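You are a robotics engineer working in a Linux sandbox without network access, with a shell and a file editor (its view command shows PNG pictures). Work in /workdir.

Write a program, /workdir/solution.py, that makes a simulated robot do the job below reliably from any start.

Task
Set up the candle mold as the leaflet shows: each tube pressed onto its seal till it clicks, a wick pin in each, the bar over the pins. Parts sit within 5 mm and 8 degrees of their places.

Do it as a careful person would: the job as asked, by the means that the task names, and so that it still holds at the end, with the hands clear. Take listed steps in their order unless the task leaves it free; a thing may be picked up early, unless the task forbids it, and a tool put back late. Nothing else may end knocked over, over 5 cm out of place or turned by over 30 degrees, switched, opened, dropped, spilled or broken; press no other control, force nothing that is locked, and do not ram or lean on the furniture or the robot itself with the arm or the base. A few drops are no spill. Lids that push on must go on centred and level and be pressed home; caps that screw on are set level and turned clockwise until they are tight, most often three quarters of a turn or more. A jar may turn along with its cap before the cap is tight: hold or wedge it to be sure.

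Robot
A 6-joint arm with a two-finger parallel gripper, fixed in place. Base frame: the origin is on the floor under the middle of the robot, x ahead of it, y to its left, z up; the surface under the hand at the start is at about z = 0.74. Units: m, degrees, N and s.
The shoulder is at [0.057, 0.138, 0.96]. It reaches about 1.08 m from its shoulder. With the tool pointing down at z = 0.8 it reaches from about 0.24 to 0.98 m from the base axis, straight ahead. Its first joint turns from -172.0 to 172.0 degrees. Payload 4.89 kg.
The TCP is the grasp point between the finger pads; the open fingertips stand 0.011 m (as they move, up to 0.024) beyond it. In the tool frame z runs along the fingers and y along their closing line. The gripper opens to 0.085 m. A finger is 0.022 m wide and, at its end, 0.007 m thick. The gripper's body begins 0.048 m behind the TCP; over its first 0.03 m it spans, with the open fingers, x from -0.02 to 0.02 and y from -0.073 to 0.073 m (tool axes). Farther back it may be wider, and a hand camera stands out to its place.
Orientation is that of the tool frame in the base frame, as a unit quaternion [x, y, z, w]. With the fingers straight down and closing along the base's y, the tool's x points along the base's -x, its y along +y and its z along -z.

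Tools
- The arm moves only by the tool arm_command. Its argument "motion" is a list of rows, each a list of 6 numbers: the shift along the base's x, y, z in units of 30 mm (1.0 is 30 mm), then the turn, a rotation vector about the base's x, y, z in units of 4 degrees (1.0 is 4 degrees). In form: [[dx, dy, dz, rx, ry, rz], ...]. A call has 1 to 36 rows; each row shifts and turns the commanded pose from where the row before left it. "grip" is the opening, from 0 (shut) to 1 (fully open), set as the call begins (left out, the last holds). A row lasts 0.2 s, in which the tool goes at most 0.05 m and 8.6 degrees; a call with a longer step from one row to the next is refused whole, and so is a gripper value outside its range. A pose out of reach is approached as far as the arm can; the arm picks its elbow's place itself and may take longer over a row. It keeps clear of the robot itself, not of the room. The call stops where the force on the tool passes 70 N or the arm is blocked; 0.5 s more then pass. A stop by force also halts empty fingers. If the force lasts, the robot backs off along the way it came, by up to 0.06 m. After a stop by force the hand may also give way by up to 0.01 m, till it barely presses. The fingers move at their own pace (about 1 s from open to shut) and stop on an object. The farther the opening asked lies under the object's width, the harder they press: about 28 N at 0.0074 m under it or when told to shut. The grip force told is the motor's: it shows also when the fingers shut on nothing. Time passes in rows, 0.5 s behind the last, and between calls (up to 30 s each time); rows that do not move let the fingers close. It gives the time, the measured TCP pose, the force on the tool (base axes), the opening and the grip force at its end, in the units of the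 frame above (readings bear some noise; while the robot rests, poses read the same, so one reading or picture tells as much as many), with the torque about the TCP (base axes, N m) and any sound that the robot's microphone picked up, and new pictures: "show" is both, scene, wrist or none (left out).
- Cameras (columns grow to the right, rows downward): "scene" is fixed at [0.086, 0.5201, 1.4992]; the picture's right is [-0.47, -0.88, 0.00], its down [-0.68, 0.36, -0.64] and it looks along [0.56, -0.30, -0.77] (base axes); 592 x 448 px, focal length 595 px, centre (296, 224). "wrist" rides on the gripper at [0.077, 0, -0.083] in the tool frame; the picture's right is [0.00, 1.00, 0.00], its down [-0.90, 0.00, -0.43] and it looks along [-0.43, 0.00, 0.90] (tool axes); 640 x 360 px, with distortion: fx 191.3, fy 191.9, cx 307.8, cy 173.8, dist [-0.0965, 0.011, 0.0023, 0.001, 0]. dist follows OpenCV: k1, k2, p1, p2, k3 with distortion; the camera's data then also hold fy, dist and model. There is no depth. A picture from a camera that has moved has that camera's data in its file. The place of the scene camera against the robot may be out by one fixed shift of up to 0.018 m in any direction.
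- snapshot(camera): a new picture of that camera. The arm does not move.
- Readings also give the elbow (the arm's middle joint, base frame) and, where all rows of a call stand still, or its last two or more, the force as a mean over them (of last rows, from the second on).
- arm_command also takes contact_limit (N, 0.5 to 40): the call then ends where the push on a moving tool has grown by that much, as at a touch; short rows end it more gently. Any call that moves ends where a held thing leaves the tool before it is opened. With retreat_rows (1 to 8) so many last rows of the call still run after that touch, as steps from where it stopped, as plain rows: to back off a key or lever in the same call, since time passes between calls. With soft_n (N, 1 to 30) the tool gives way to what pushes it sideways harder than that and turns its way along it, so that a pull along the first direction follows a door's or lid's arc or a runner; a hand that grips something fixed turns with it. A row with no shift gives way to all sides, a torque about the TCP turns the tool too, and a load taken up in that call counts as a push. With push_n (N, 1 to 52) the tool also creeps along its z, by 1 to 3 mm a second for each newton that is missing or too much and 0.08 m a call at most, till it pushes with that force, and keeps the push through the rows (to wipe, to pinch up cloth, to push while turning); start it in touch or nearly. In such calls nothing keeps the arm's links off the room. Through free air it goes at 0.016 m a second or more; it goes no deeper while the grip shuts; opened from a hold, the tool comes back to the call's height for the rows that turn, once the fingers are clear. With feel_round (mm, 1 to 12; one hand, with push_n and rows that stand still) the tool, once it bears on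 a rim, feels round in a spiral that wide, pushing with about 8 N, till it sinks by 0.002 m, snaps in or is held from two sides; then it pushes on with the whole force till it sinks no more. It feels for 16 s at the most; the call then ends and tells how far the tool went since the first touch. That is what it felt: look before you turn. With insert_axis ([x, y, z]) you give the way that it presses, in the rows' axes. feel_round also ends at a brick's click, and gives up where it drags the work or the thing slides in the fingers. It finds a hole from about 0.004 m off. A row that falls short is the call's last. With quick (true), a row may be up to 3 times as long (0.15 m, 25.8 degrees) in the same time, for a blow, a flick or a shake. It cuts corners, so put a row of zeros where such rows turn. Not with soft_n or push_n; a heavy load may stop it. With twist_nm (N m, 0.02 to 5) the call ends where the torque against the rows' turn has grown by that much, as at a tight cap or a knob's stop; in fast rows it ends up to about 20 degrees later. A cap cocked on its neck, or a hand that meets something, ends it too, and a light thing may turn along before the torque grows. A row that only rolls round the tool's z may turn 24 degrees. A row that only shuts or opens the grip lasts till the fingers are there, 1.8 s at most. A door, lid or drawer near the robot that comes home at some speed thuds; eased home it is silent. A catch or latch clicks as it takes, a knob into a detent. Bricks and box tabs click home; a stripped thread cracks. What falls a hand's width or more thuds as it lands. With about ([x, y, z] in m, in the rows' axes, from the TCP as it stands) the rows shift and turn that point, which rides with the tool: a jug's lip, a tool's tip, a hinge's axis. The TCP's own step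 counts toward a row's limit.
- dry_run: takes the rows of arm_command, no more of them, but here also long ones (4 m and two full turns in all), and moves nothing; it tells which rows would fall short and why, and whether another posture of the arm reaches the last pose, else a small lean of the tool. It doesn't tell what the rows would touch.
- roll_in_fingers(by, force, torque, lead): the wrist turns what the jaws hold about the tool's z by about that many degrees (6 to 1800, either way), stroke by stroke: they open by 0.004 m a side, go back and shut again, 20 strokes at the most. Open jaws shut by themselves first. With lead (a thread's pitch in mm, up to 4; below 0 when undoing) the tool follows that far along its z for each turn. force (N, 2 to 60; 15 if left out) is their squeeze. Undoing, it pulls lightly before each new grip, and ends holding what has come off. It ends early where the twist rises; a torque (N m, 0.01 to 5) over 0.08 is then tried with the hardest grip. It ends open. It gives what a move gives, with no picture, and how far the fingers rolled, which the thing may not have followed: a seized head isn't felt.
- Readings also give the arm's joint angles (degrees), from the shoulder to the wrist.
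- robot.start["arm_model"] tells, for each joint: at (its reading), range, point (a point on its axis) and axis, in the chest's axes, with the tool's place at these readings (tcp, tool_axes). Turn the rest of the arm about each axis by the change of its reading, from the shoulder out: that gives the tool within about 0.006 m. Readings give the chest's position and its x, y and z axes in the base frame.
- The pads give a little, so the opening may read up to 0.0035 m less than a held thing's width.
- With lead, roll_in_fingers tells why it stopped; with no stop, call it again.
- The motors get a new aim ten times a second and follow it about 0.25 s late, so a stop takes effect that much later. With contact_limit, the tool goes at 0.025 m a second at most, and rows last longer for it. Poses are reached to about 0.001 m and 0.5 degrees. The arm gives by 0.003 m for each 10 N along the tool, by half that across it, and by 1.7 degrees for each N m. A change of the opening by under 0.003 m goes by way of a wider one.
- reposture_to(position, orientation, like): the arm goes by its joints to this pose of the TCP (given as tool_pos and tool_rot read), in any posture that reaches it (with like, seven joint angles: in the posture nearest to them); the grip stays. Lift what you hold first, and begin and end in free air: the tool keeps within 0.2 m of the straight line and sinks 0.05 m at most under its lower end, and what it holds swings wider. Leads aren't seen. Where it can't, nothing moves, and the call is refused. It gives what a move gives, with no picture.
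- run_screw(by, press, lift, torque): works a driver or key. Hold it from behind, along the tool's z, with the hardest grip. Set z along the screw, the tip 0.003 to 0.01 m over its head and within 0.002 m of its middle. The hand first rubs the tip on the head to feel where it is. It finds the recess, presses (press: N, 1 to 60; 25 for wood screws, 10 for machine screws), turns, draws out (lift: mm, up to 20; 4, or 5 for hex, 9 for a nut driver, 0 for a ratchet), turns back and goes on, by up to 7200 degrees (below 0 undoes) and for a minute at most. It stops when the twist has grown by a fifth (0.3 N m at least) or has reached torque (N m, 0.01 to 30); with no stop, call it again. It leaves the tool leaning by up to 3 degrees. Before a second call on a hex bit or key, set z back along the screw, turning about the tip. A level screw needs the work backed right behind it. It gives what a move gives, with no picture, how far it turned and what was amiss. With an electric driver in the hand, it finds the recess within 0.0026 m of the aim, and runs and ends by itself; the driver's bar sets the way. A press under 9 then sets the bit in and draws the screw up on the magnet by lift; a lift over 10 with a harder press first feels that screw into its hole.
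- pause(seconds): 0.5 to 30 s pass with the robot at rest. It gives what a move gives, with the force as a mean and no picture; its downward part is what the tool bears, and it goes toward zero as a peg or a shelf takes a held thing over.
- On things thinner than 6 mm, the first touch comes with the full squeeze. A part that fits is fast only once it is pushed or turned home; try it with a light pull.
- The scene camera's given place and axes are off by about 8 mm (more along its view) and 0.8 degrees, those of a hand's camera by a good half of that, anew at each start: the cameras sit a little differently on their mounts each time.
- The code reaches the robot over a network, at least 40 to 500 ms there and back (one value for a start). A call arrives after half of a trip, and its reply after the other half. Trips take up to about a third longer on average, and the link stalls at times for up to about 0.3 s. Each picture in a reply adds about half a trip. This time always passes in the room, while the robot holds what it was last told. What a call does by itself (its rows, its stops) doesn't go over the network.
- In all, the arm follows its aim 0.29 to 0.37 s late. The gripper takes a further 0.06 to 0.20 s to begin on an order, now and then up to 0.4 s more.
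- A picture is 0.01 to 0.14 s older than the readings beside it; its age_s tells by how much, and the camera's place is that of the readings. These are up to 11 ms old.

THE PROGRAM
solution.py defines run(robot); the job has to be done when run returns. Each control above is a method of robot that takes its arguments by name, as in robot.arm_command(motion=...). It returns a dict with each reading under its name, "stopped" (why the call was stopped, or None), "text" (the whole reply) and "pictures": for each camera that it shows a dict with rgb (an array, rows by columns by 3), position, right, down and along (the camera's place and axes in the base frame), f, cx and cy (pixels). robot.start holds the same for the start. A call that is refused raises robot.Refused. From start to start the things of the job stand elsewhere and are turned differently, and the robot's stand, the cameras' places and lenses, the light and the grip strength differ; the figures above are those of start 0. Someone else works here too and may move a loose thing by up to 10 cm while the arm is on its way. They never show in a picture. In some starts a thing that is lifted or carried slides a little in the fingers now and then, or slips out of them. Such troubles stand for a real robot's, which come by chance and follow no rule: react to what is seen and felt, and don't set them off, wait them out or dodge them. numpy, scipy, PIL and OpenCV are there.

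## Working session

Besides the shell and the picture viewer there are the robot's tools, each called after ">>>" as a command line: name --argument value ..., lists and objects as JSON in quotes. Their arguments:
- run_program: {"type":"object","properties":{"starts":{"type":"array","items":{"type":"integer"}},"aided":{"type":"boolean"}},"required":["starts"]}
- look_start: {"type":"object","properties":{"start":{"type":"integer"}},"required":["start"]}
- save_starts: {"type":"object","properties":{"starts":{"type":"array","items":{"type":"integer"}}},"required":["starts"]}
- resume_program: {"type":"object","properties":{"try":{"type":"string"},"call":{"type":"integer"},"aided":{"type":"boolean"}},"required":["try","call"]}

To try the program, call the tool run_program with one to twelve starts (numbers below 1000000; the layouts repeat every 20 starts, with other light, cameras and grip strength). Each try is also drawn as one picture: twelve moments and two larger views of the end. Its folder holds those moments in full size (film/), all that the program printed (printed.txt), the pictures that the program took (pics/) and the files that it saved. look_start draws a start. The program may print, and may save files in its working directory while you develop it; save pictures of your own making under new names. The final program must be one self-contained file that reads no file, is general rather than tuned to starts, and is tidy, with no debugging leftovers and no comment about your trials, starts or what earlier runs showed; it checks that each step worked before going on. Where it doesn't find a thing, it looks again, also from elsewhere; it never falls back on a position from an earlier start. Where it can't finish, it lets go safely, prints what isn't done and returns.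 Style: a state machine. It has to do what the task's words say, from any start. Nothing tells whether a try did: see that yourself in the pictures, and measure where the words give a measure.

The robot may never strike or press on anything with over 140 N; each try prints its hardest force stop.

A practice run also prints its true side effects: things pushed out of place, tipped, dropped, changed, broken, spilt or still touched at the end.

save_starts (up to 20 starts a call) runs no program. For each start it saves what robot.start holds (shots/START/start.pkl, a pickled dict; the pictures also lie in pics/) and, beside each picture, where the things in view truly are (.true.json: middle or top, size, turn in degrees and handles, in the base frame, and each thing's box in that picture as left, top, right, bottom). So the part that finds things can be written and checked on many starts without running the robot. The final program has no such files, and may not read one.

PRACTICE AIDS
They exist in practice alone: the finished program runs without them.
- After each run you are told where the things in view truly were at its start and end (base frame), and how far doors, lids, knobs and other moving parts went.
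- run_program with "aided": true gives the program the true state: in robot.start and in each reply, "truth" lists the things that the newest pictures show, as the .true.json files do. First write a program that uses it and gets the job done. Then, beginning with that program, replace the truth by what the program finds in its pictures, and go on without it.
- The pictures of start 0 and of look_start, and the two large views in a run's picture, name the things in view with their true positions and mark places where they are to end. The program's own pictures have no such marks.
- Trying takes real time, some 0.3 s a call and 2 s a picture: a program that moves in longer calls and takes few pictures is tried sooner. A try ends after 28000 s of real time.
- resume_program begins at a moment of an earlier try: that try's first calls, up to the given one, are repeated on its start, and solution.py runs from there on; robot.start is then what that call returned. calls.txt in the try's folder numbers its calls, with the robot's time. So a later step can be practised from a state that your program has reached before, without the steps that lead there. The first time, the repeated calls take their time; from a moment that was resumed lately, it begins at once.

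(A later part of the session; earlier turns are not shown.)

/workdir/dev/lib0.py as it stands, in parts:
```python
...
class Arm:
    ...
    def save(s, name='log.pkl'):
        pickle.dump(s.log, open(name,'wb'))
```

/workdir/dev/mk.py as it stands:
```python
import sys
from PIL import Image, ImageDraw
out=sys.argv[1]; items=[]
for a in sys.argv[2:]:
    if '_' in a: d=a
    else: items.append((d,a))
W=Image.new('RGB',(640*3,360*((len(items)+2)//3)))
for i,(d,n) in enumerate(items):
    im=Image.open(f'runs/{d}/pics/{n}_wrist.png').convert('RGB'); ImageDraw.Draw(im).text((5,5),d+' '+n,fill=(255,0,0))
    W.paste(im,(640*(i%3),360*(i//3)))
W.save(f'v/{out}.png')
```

View /workdir/v/a041.png

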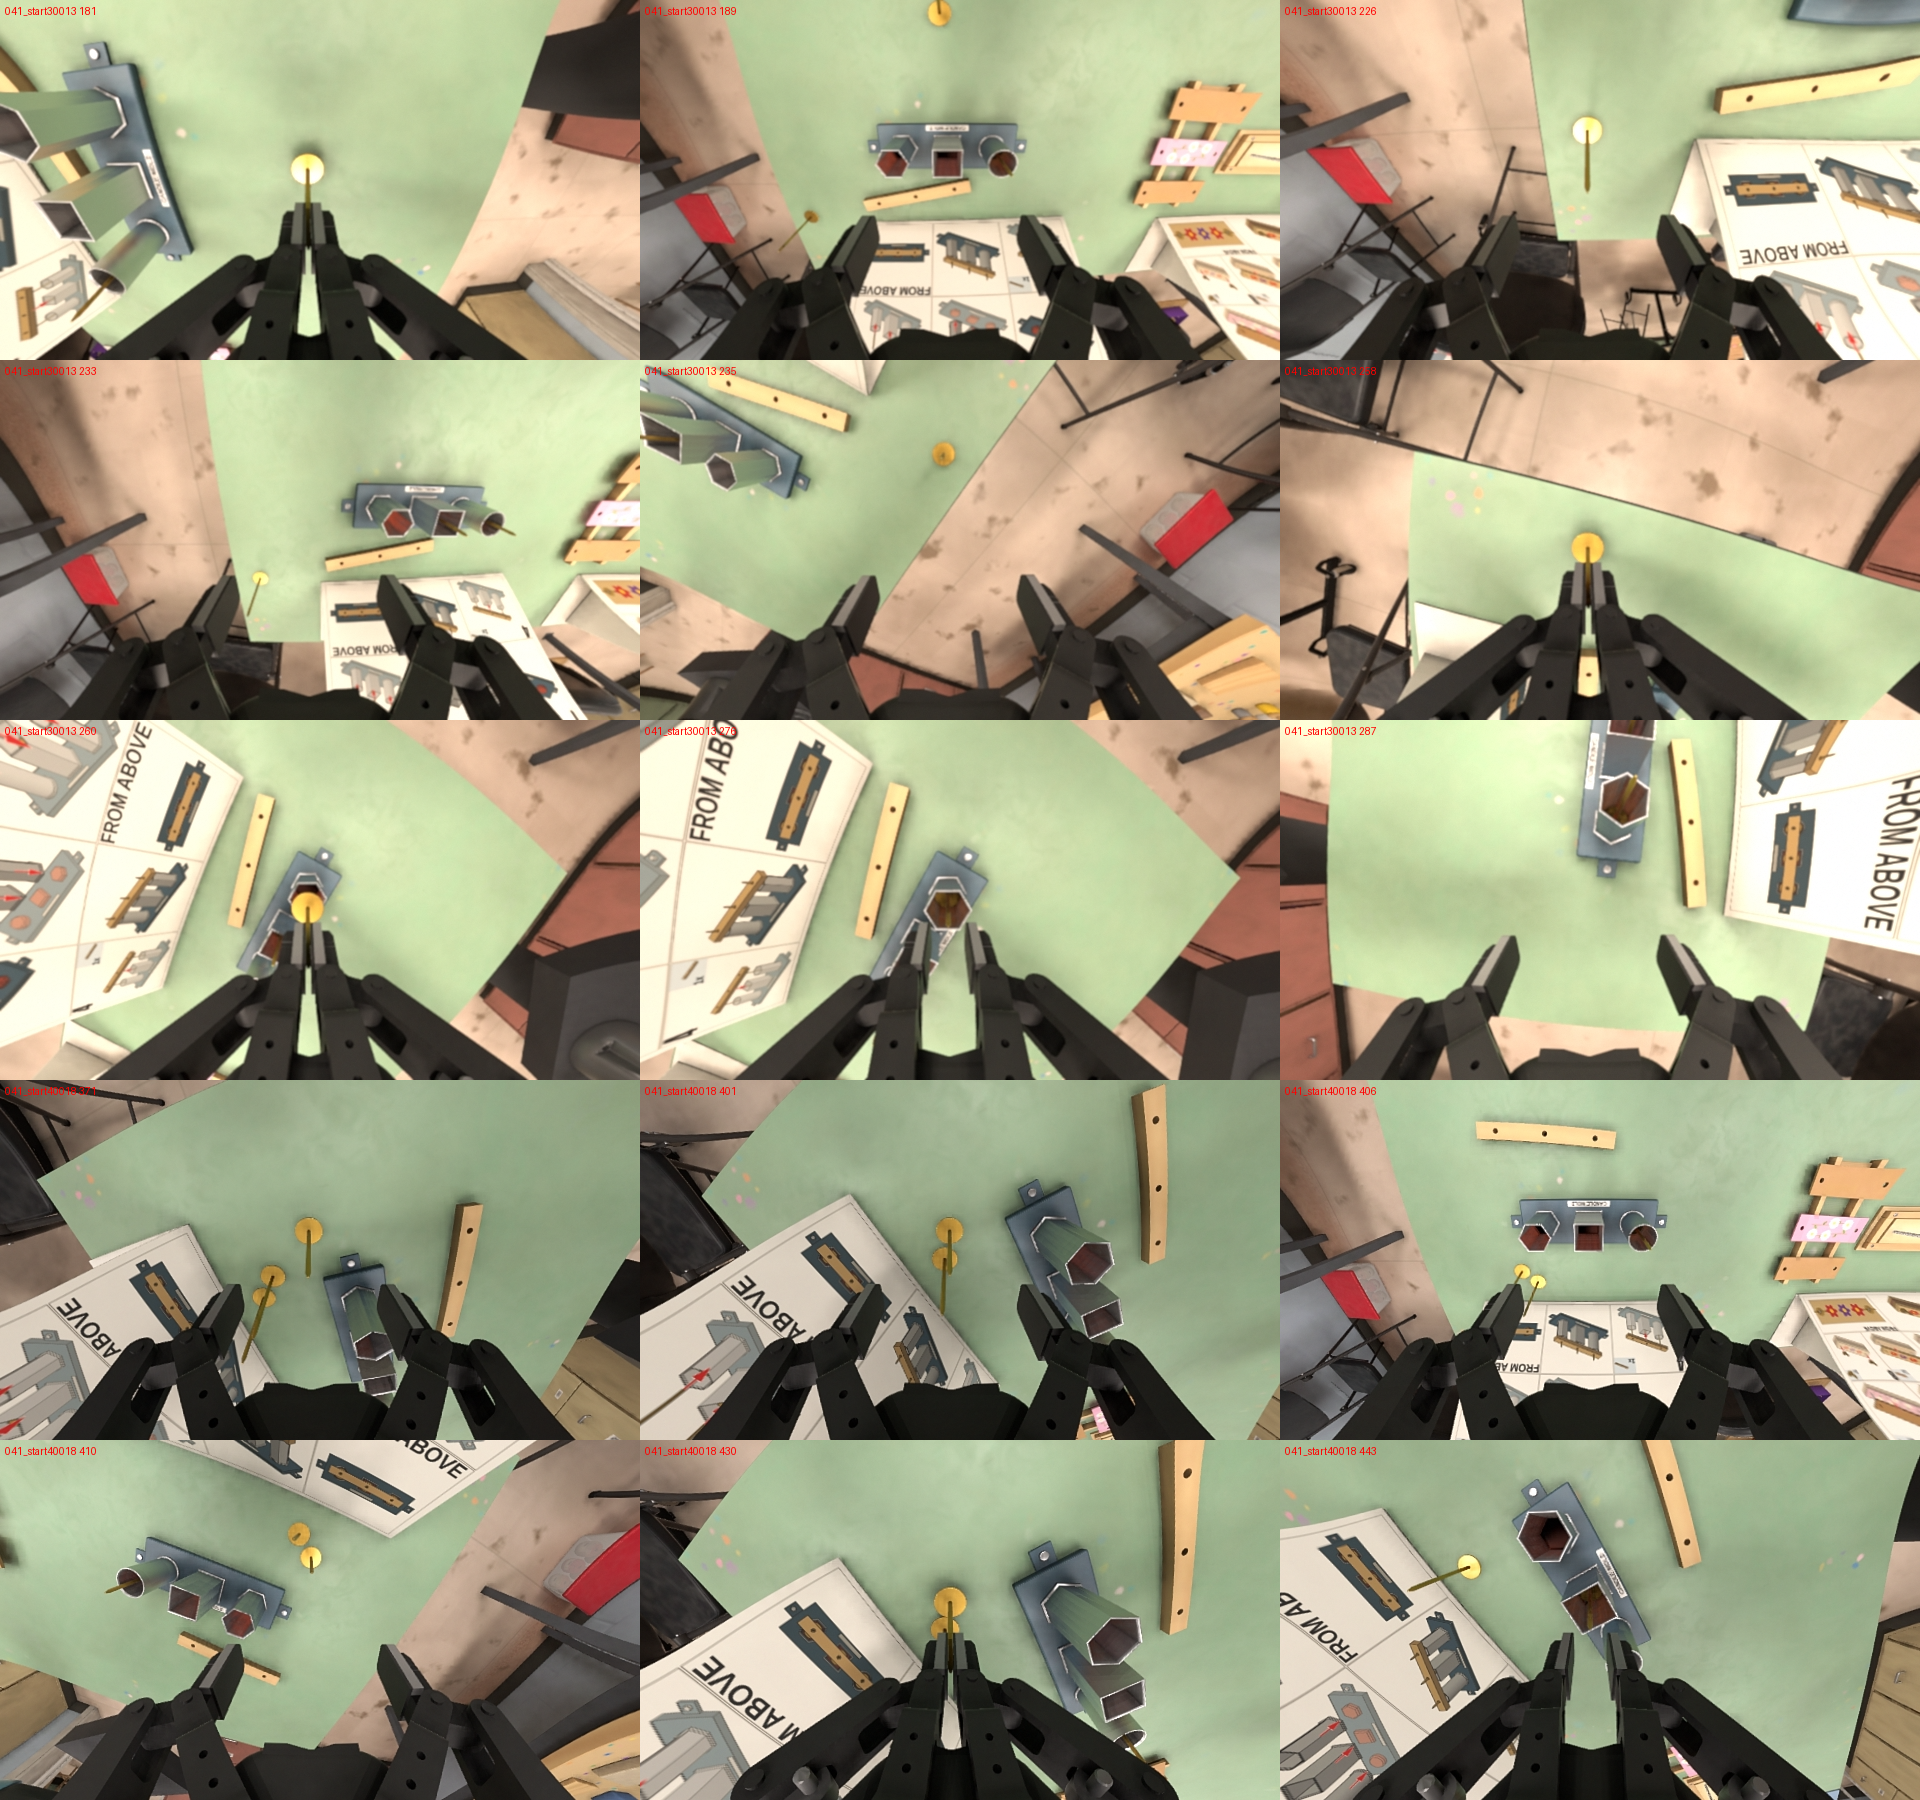

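View /workdir/v/b041.png

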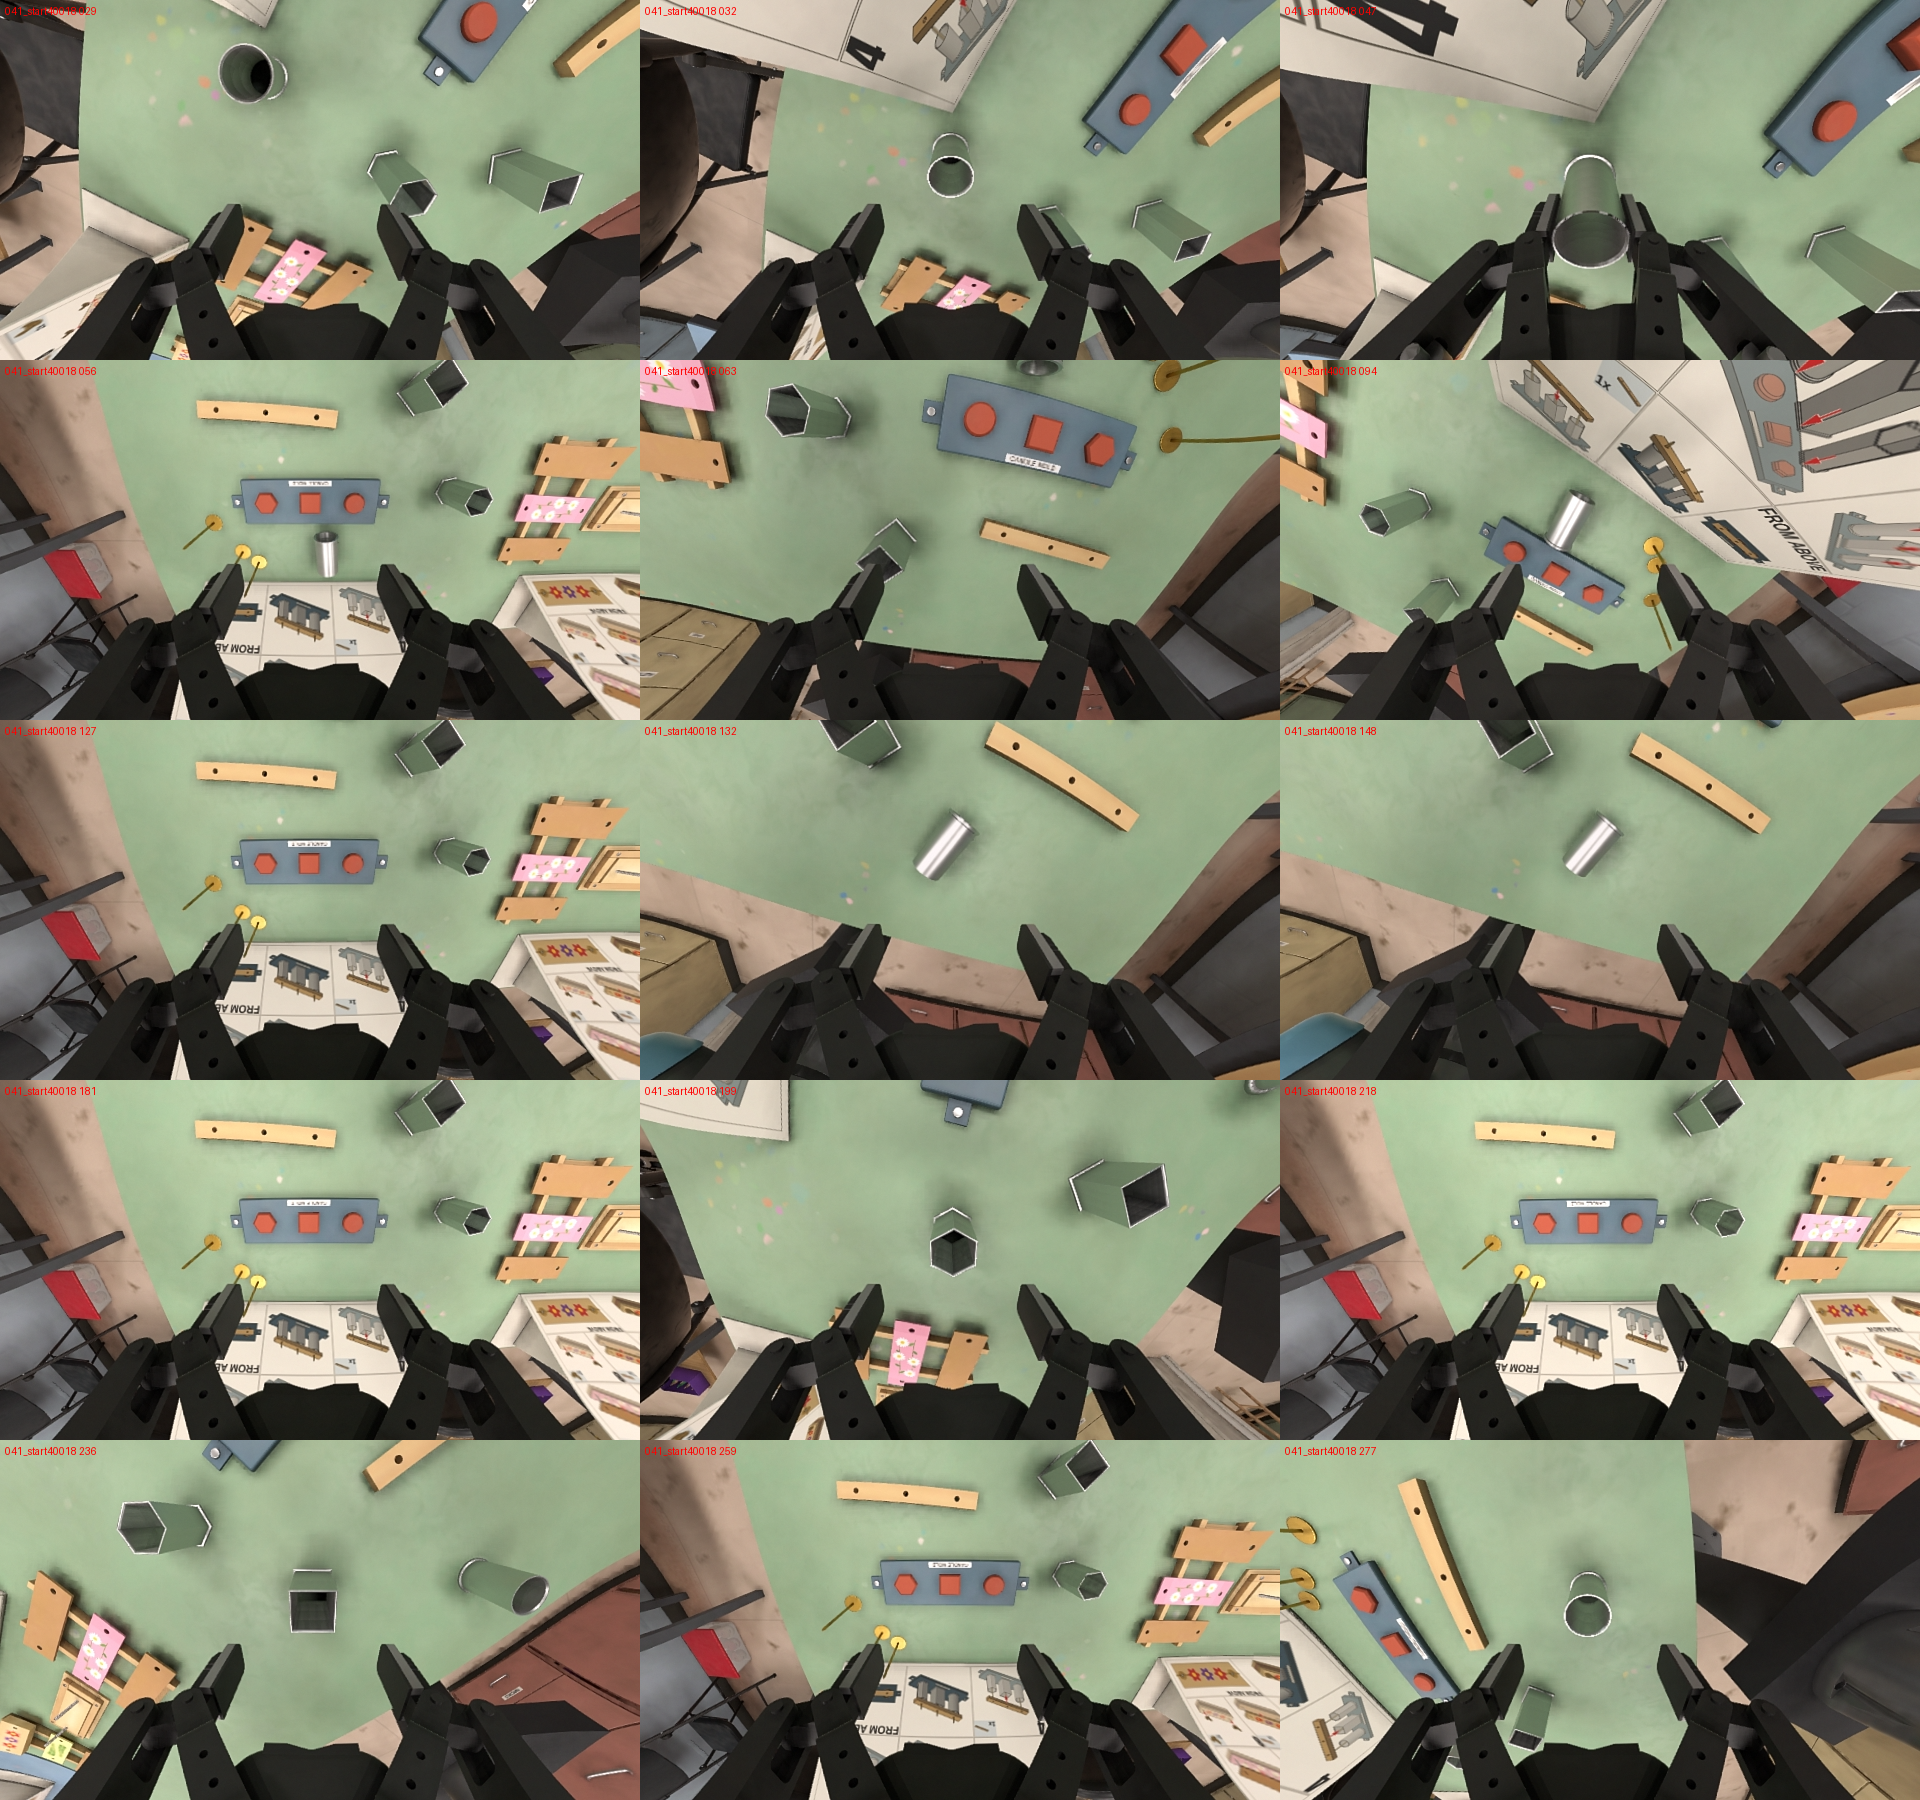

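```bash
cd /workdir && python dev/mk.py c041 041_start35009 059 107 118 123 145 155 041_start40018 210 252 257 && python - <<'E'
from PIL import Image, ImageDraw
import glob
ds=sorted(glob.glob('runs/041_*'))
W=Image.new('RGB',(480*4,270*3))
for i,d in enumerate(ds):
    f=sorted(glob.glob(d+'/pics/*_wrist.png'))[-1]
    im=Image.open(f).convert('RGB').crop((160,50,480,230)).resize((480,270),Image.LANCZOS); ImageDraw.Draw(im).text((5,5),d,fill=(255,0,0))
    W.paste(im,(480*(i%4),270*(i//4)))
W.save('v/e041.png')
E
cmp solution.py runs/041_start41013/solution.py && echo same; grep -n -i "open(\|pickle\|truth\|TODO\|debug\|trial" solution.py; python -m pyflakes solution.py 2>&1 | head
```

```text
same
python3.13: No module named pyflakes
```

View /workdir/v/c041.png

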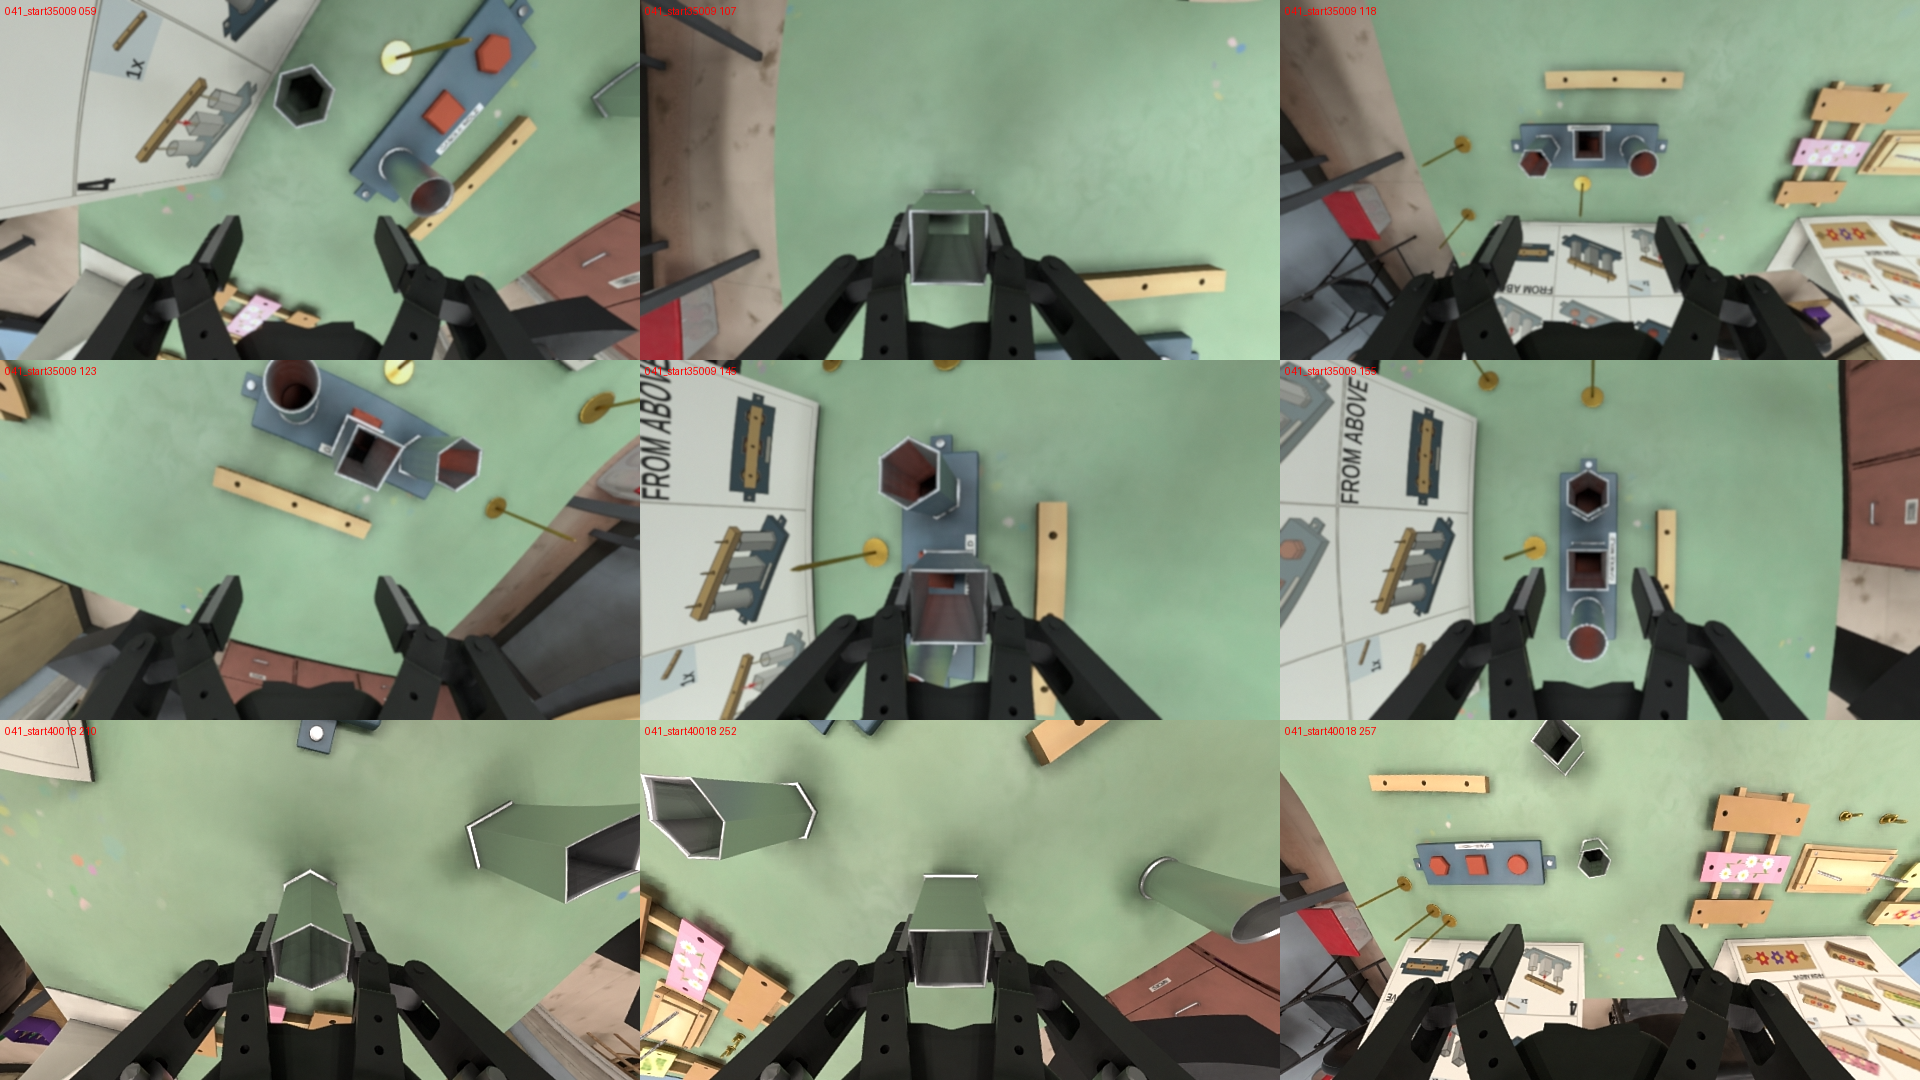

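View /workdir/v/e041.png

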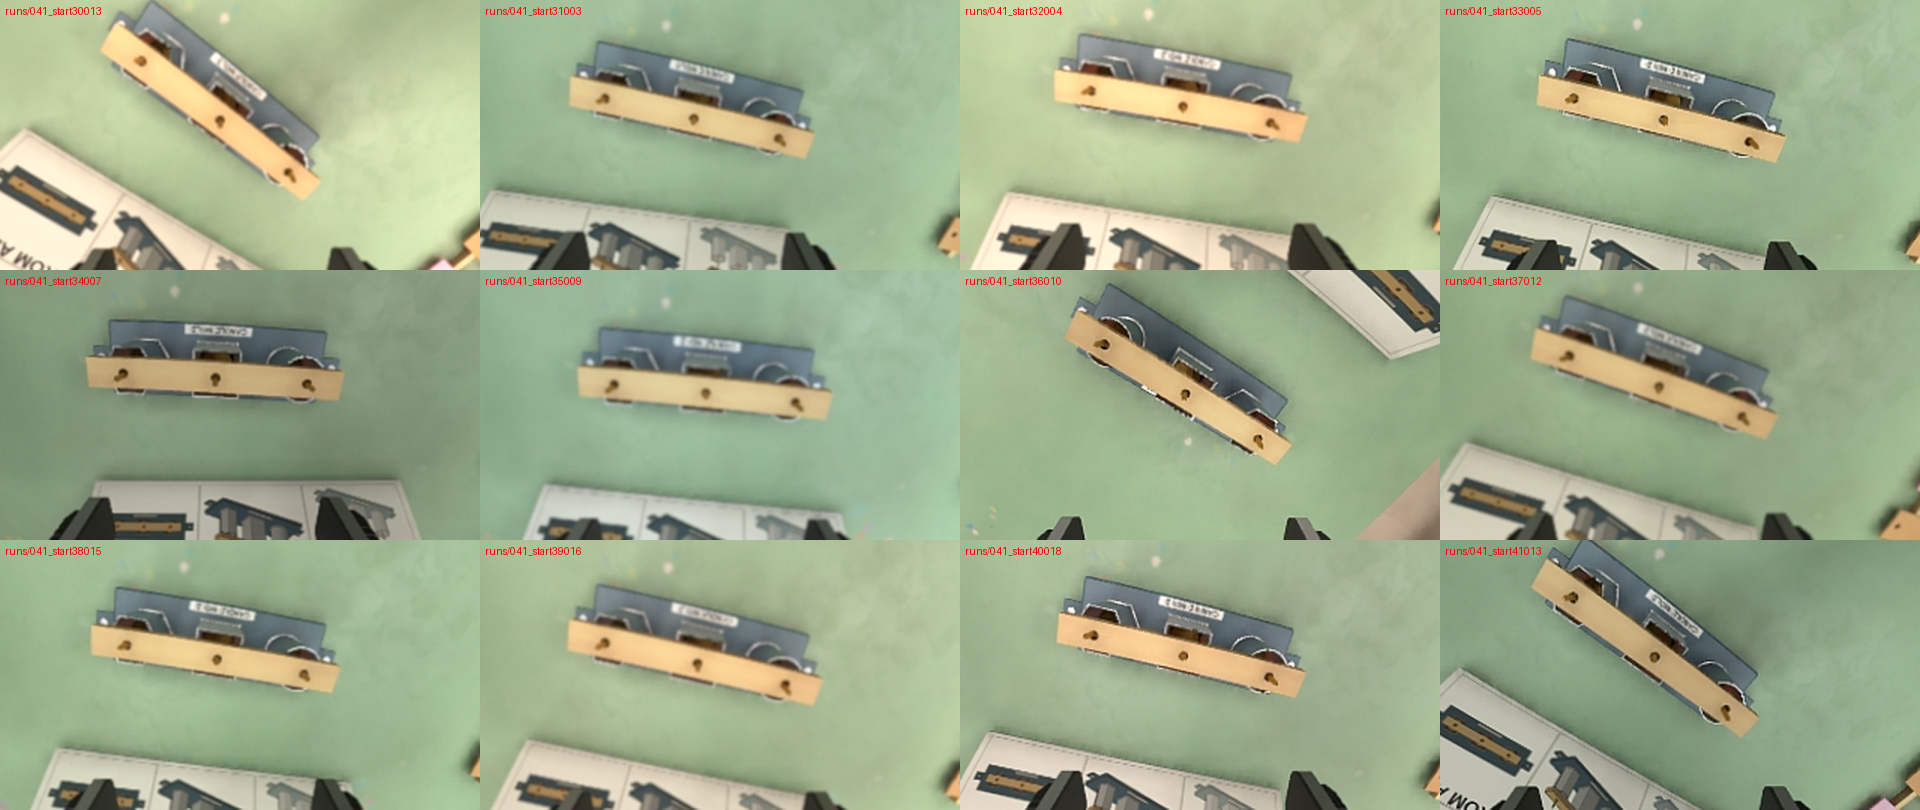

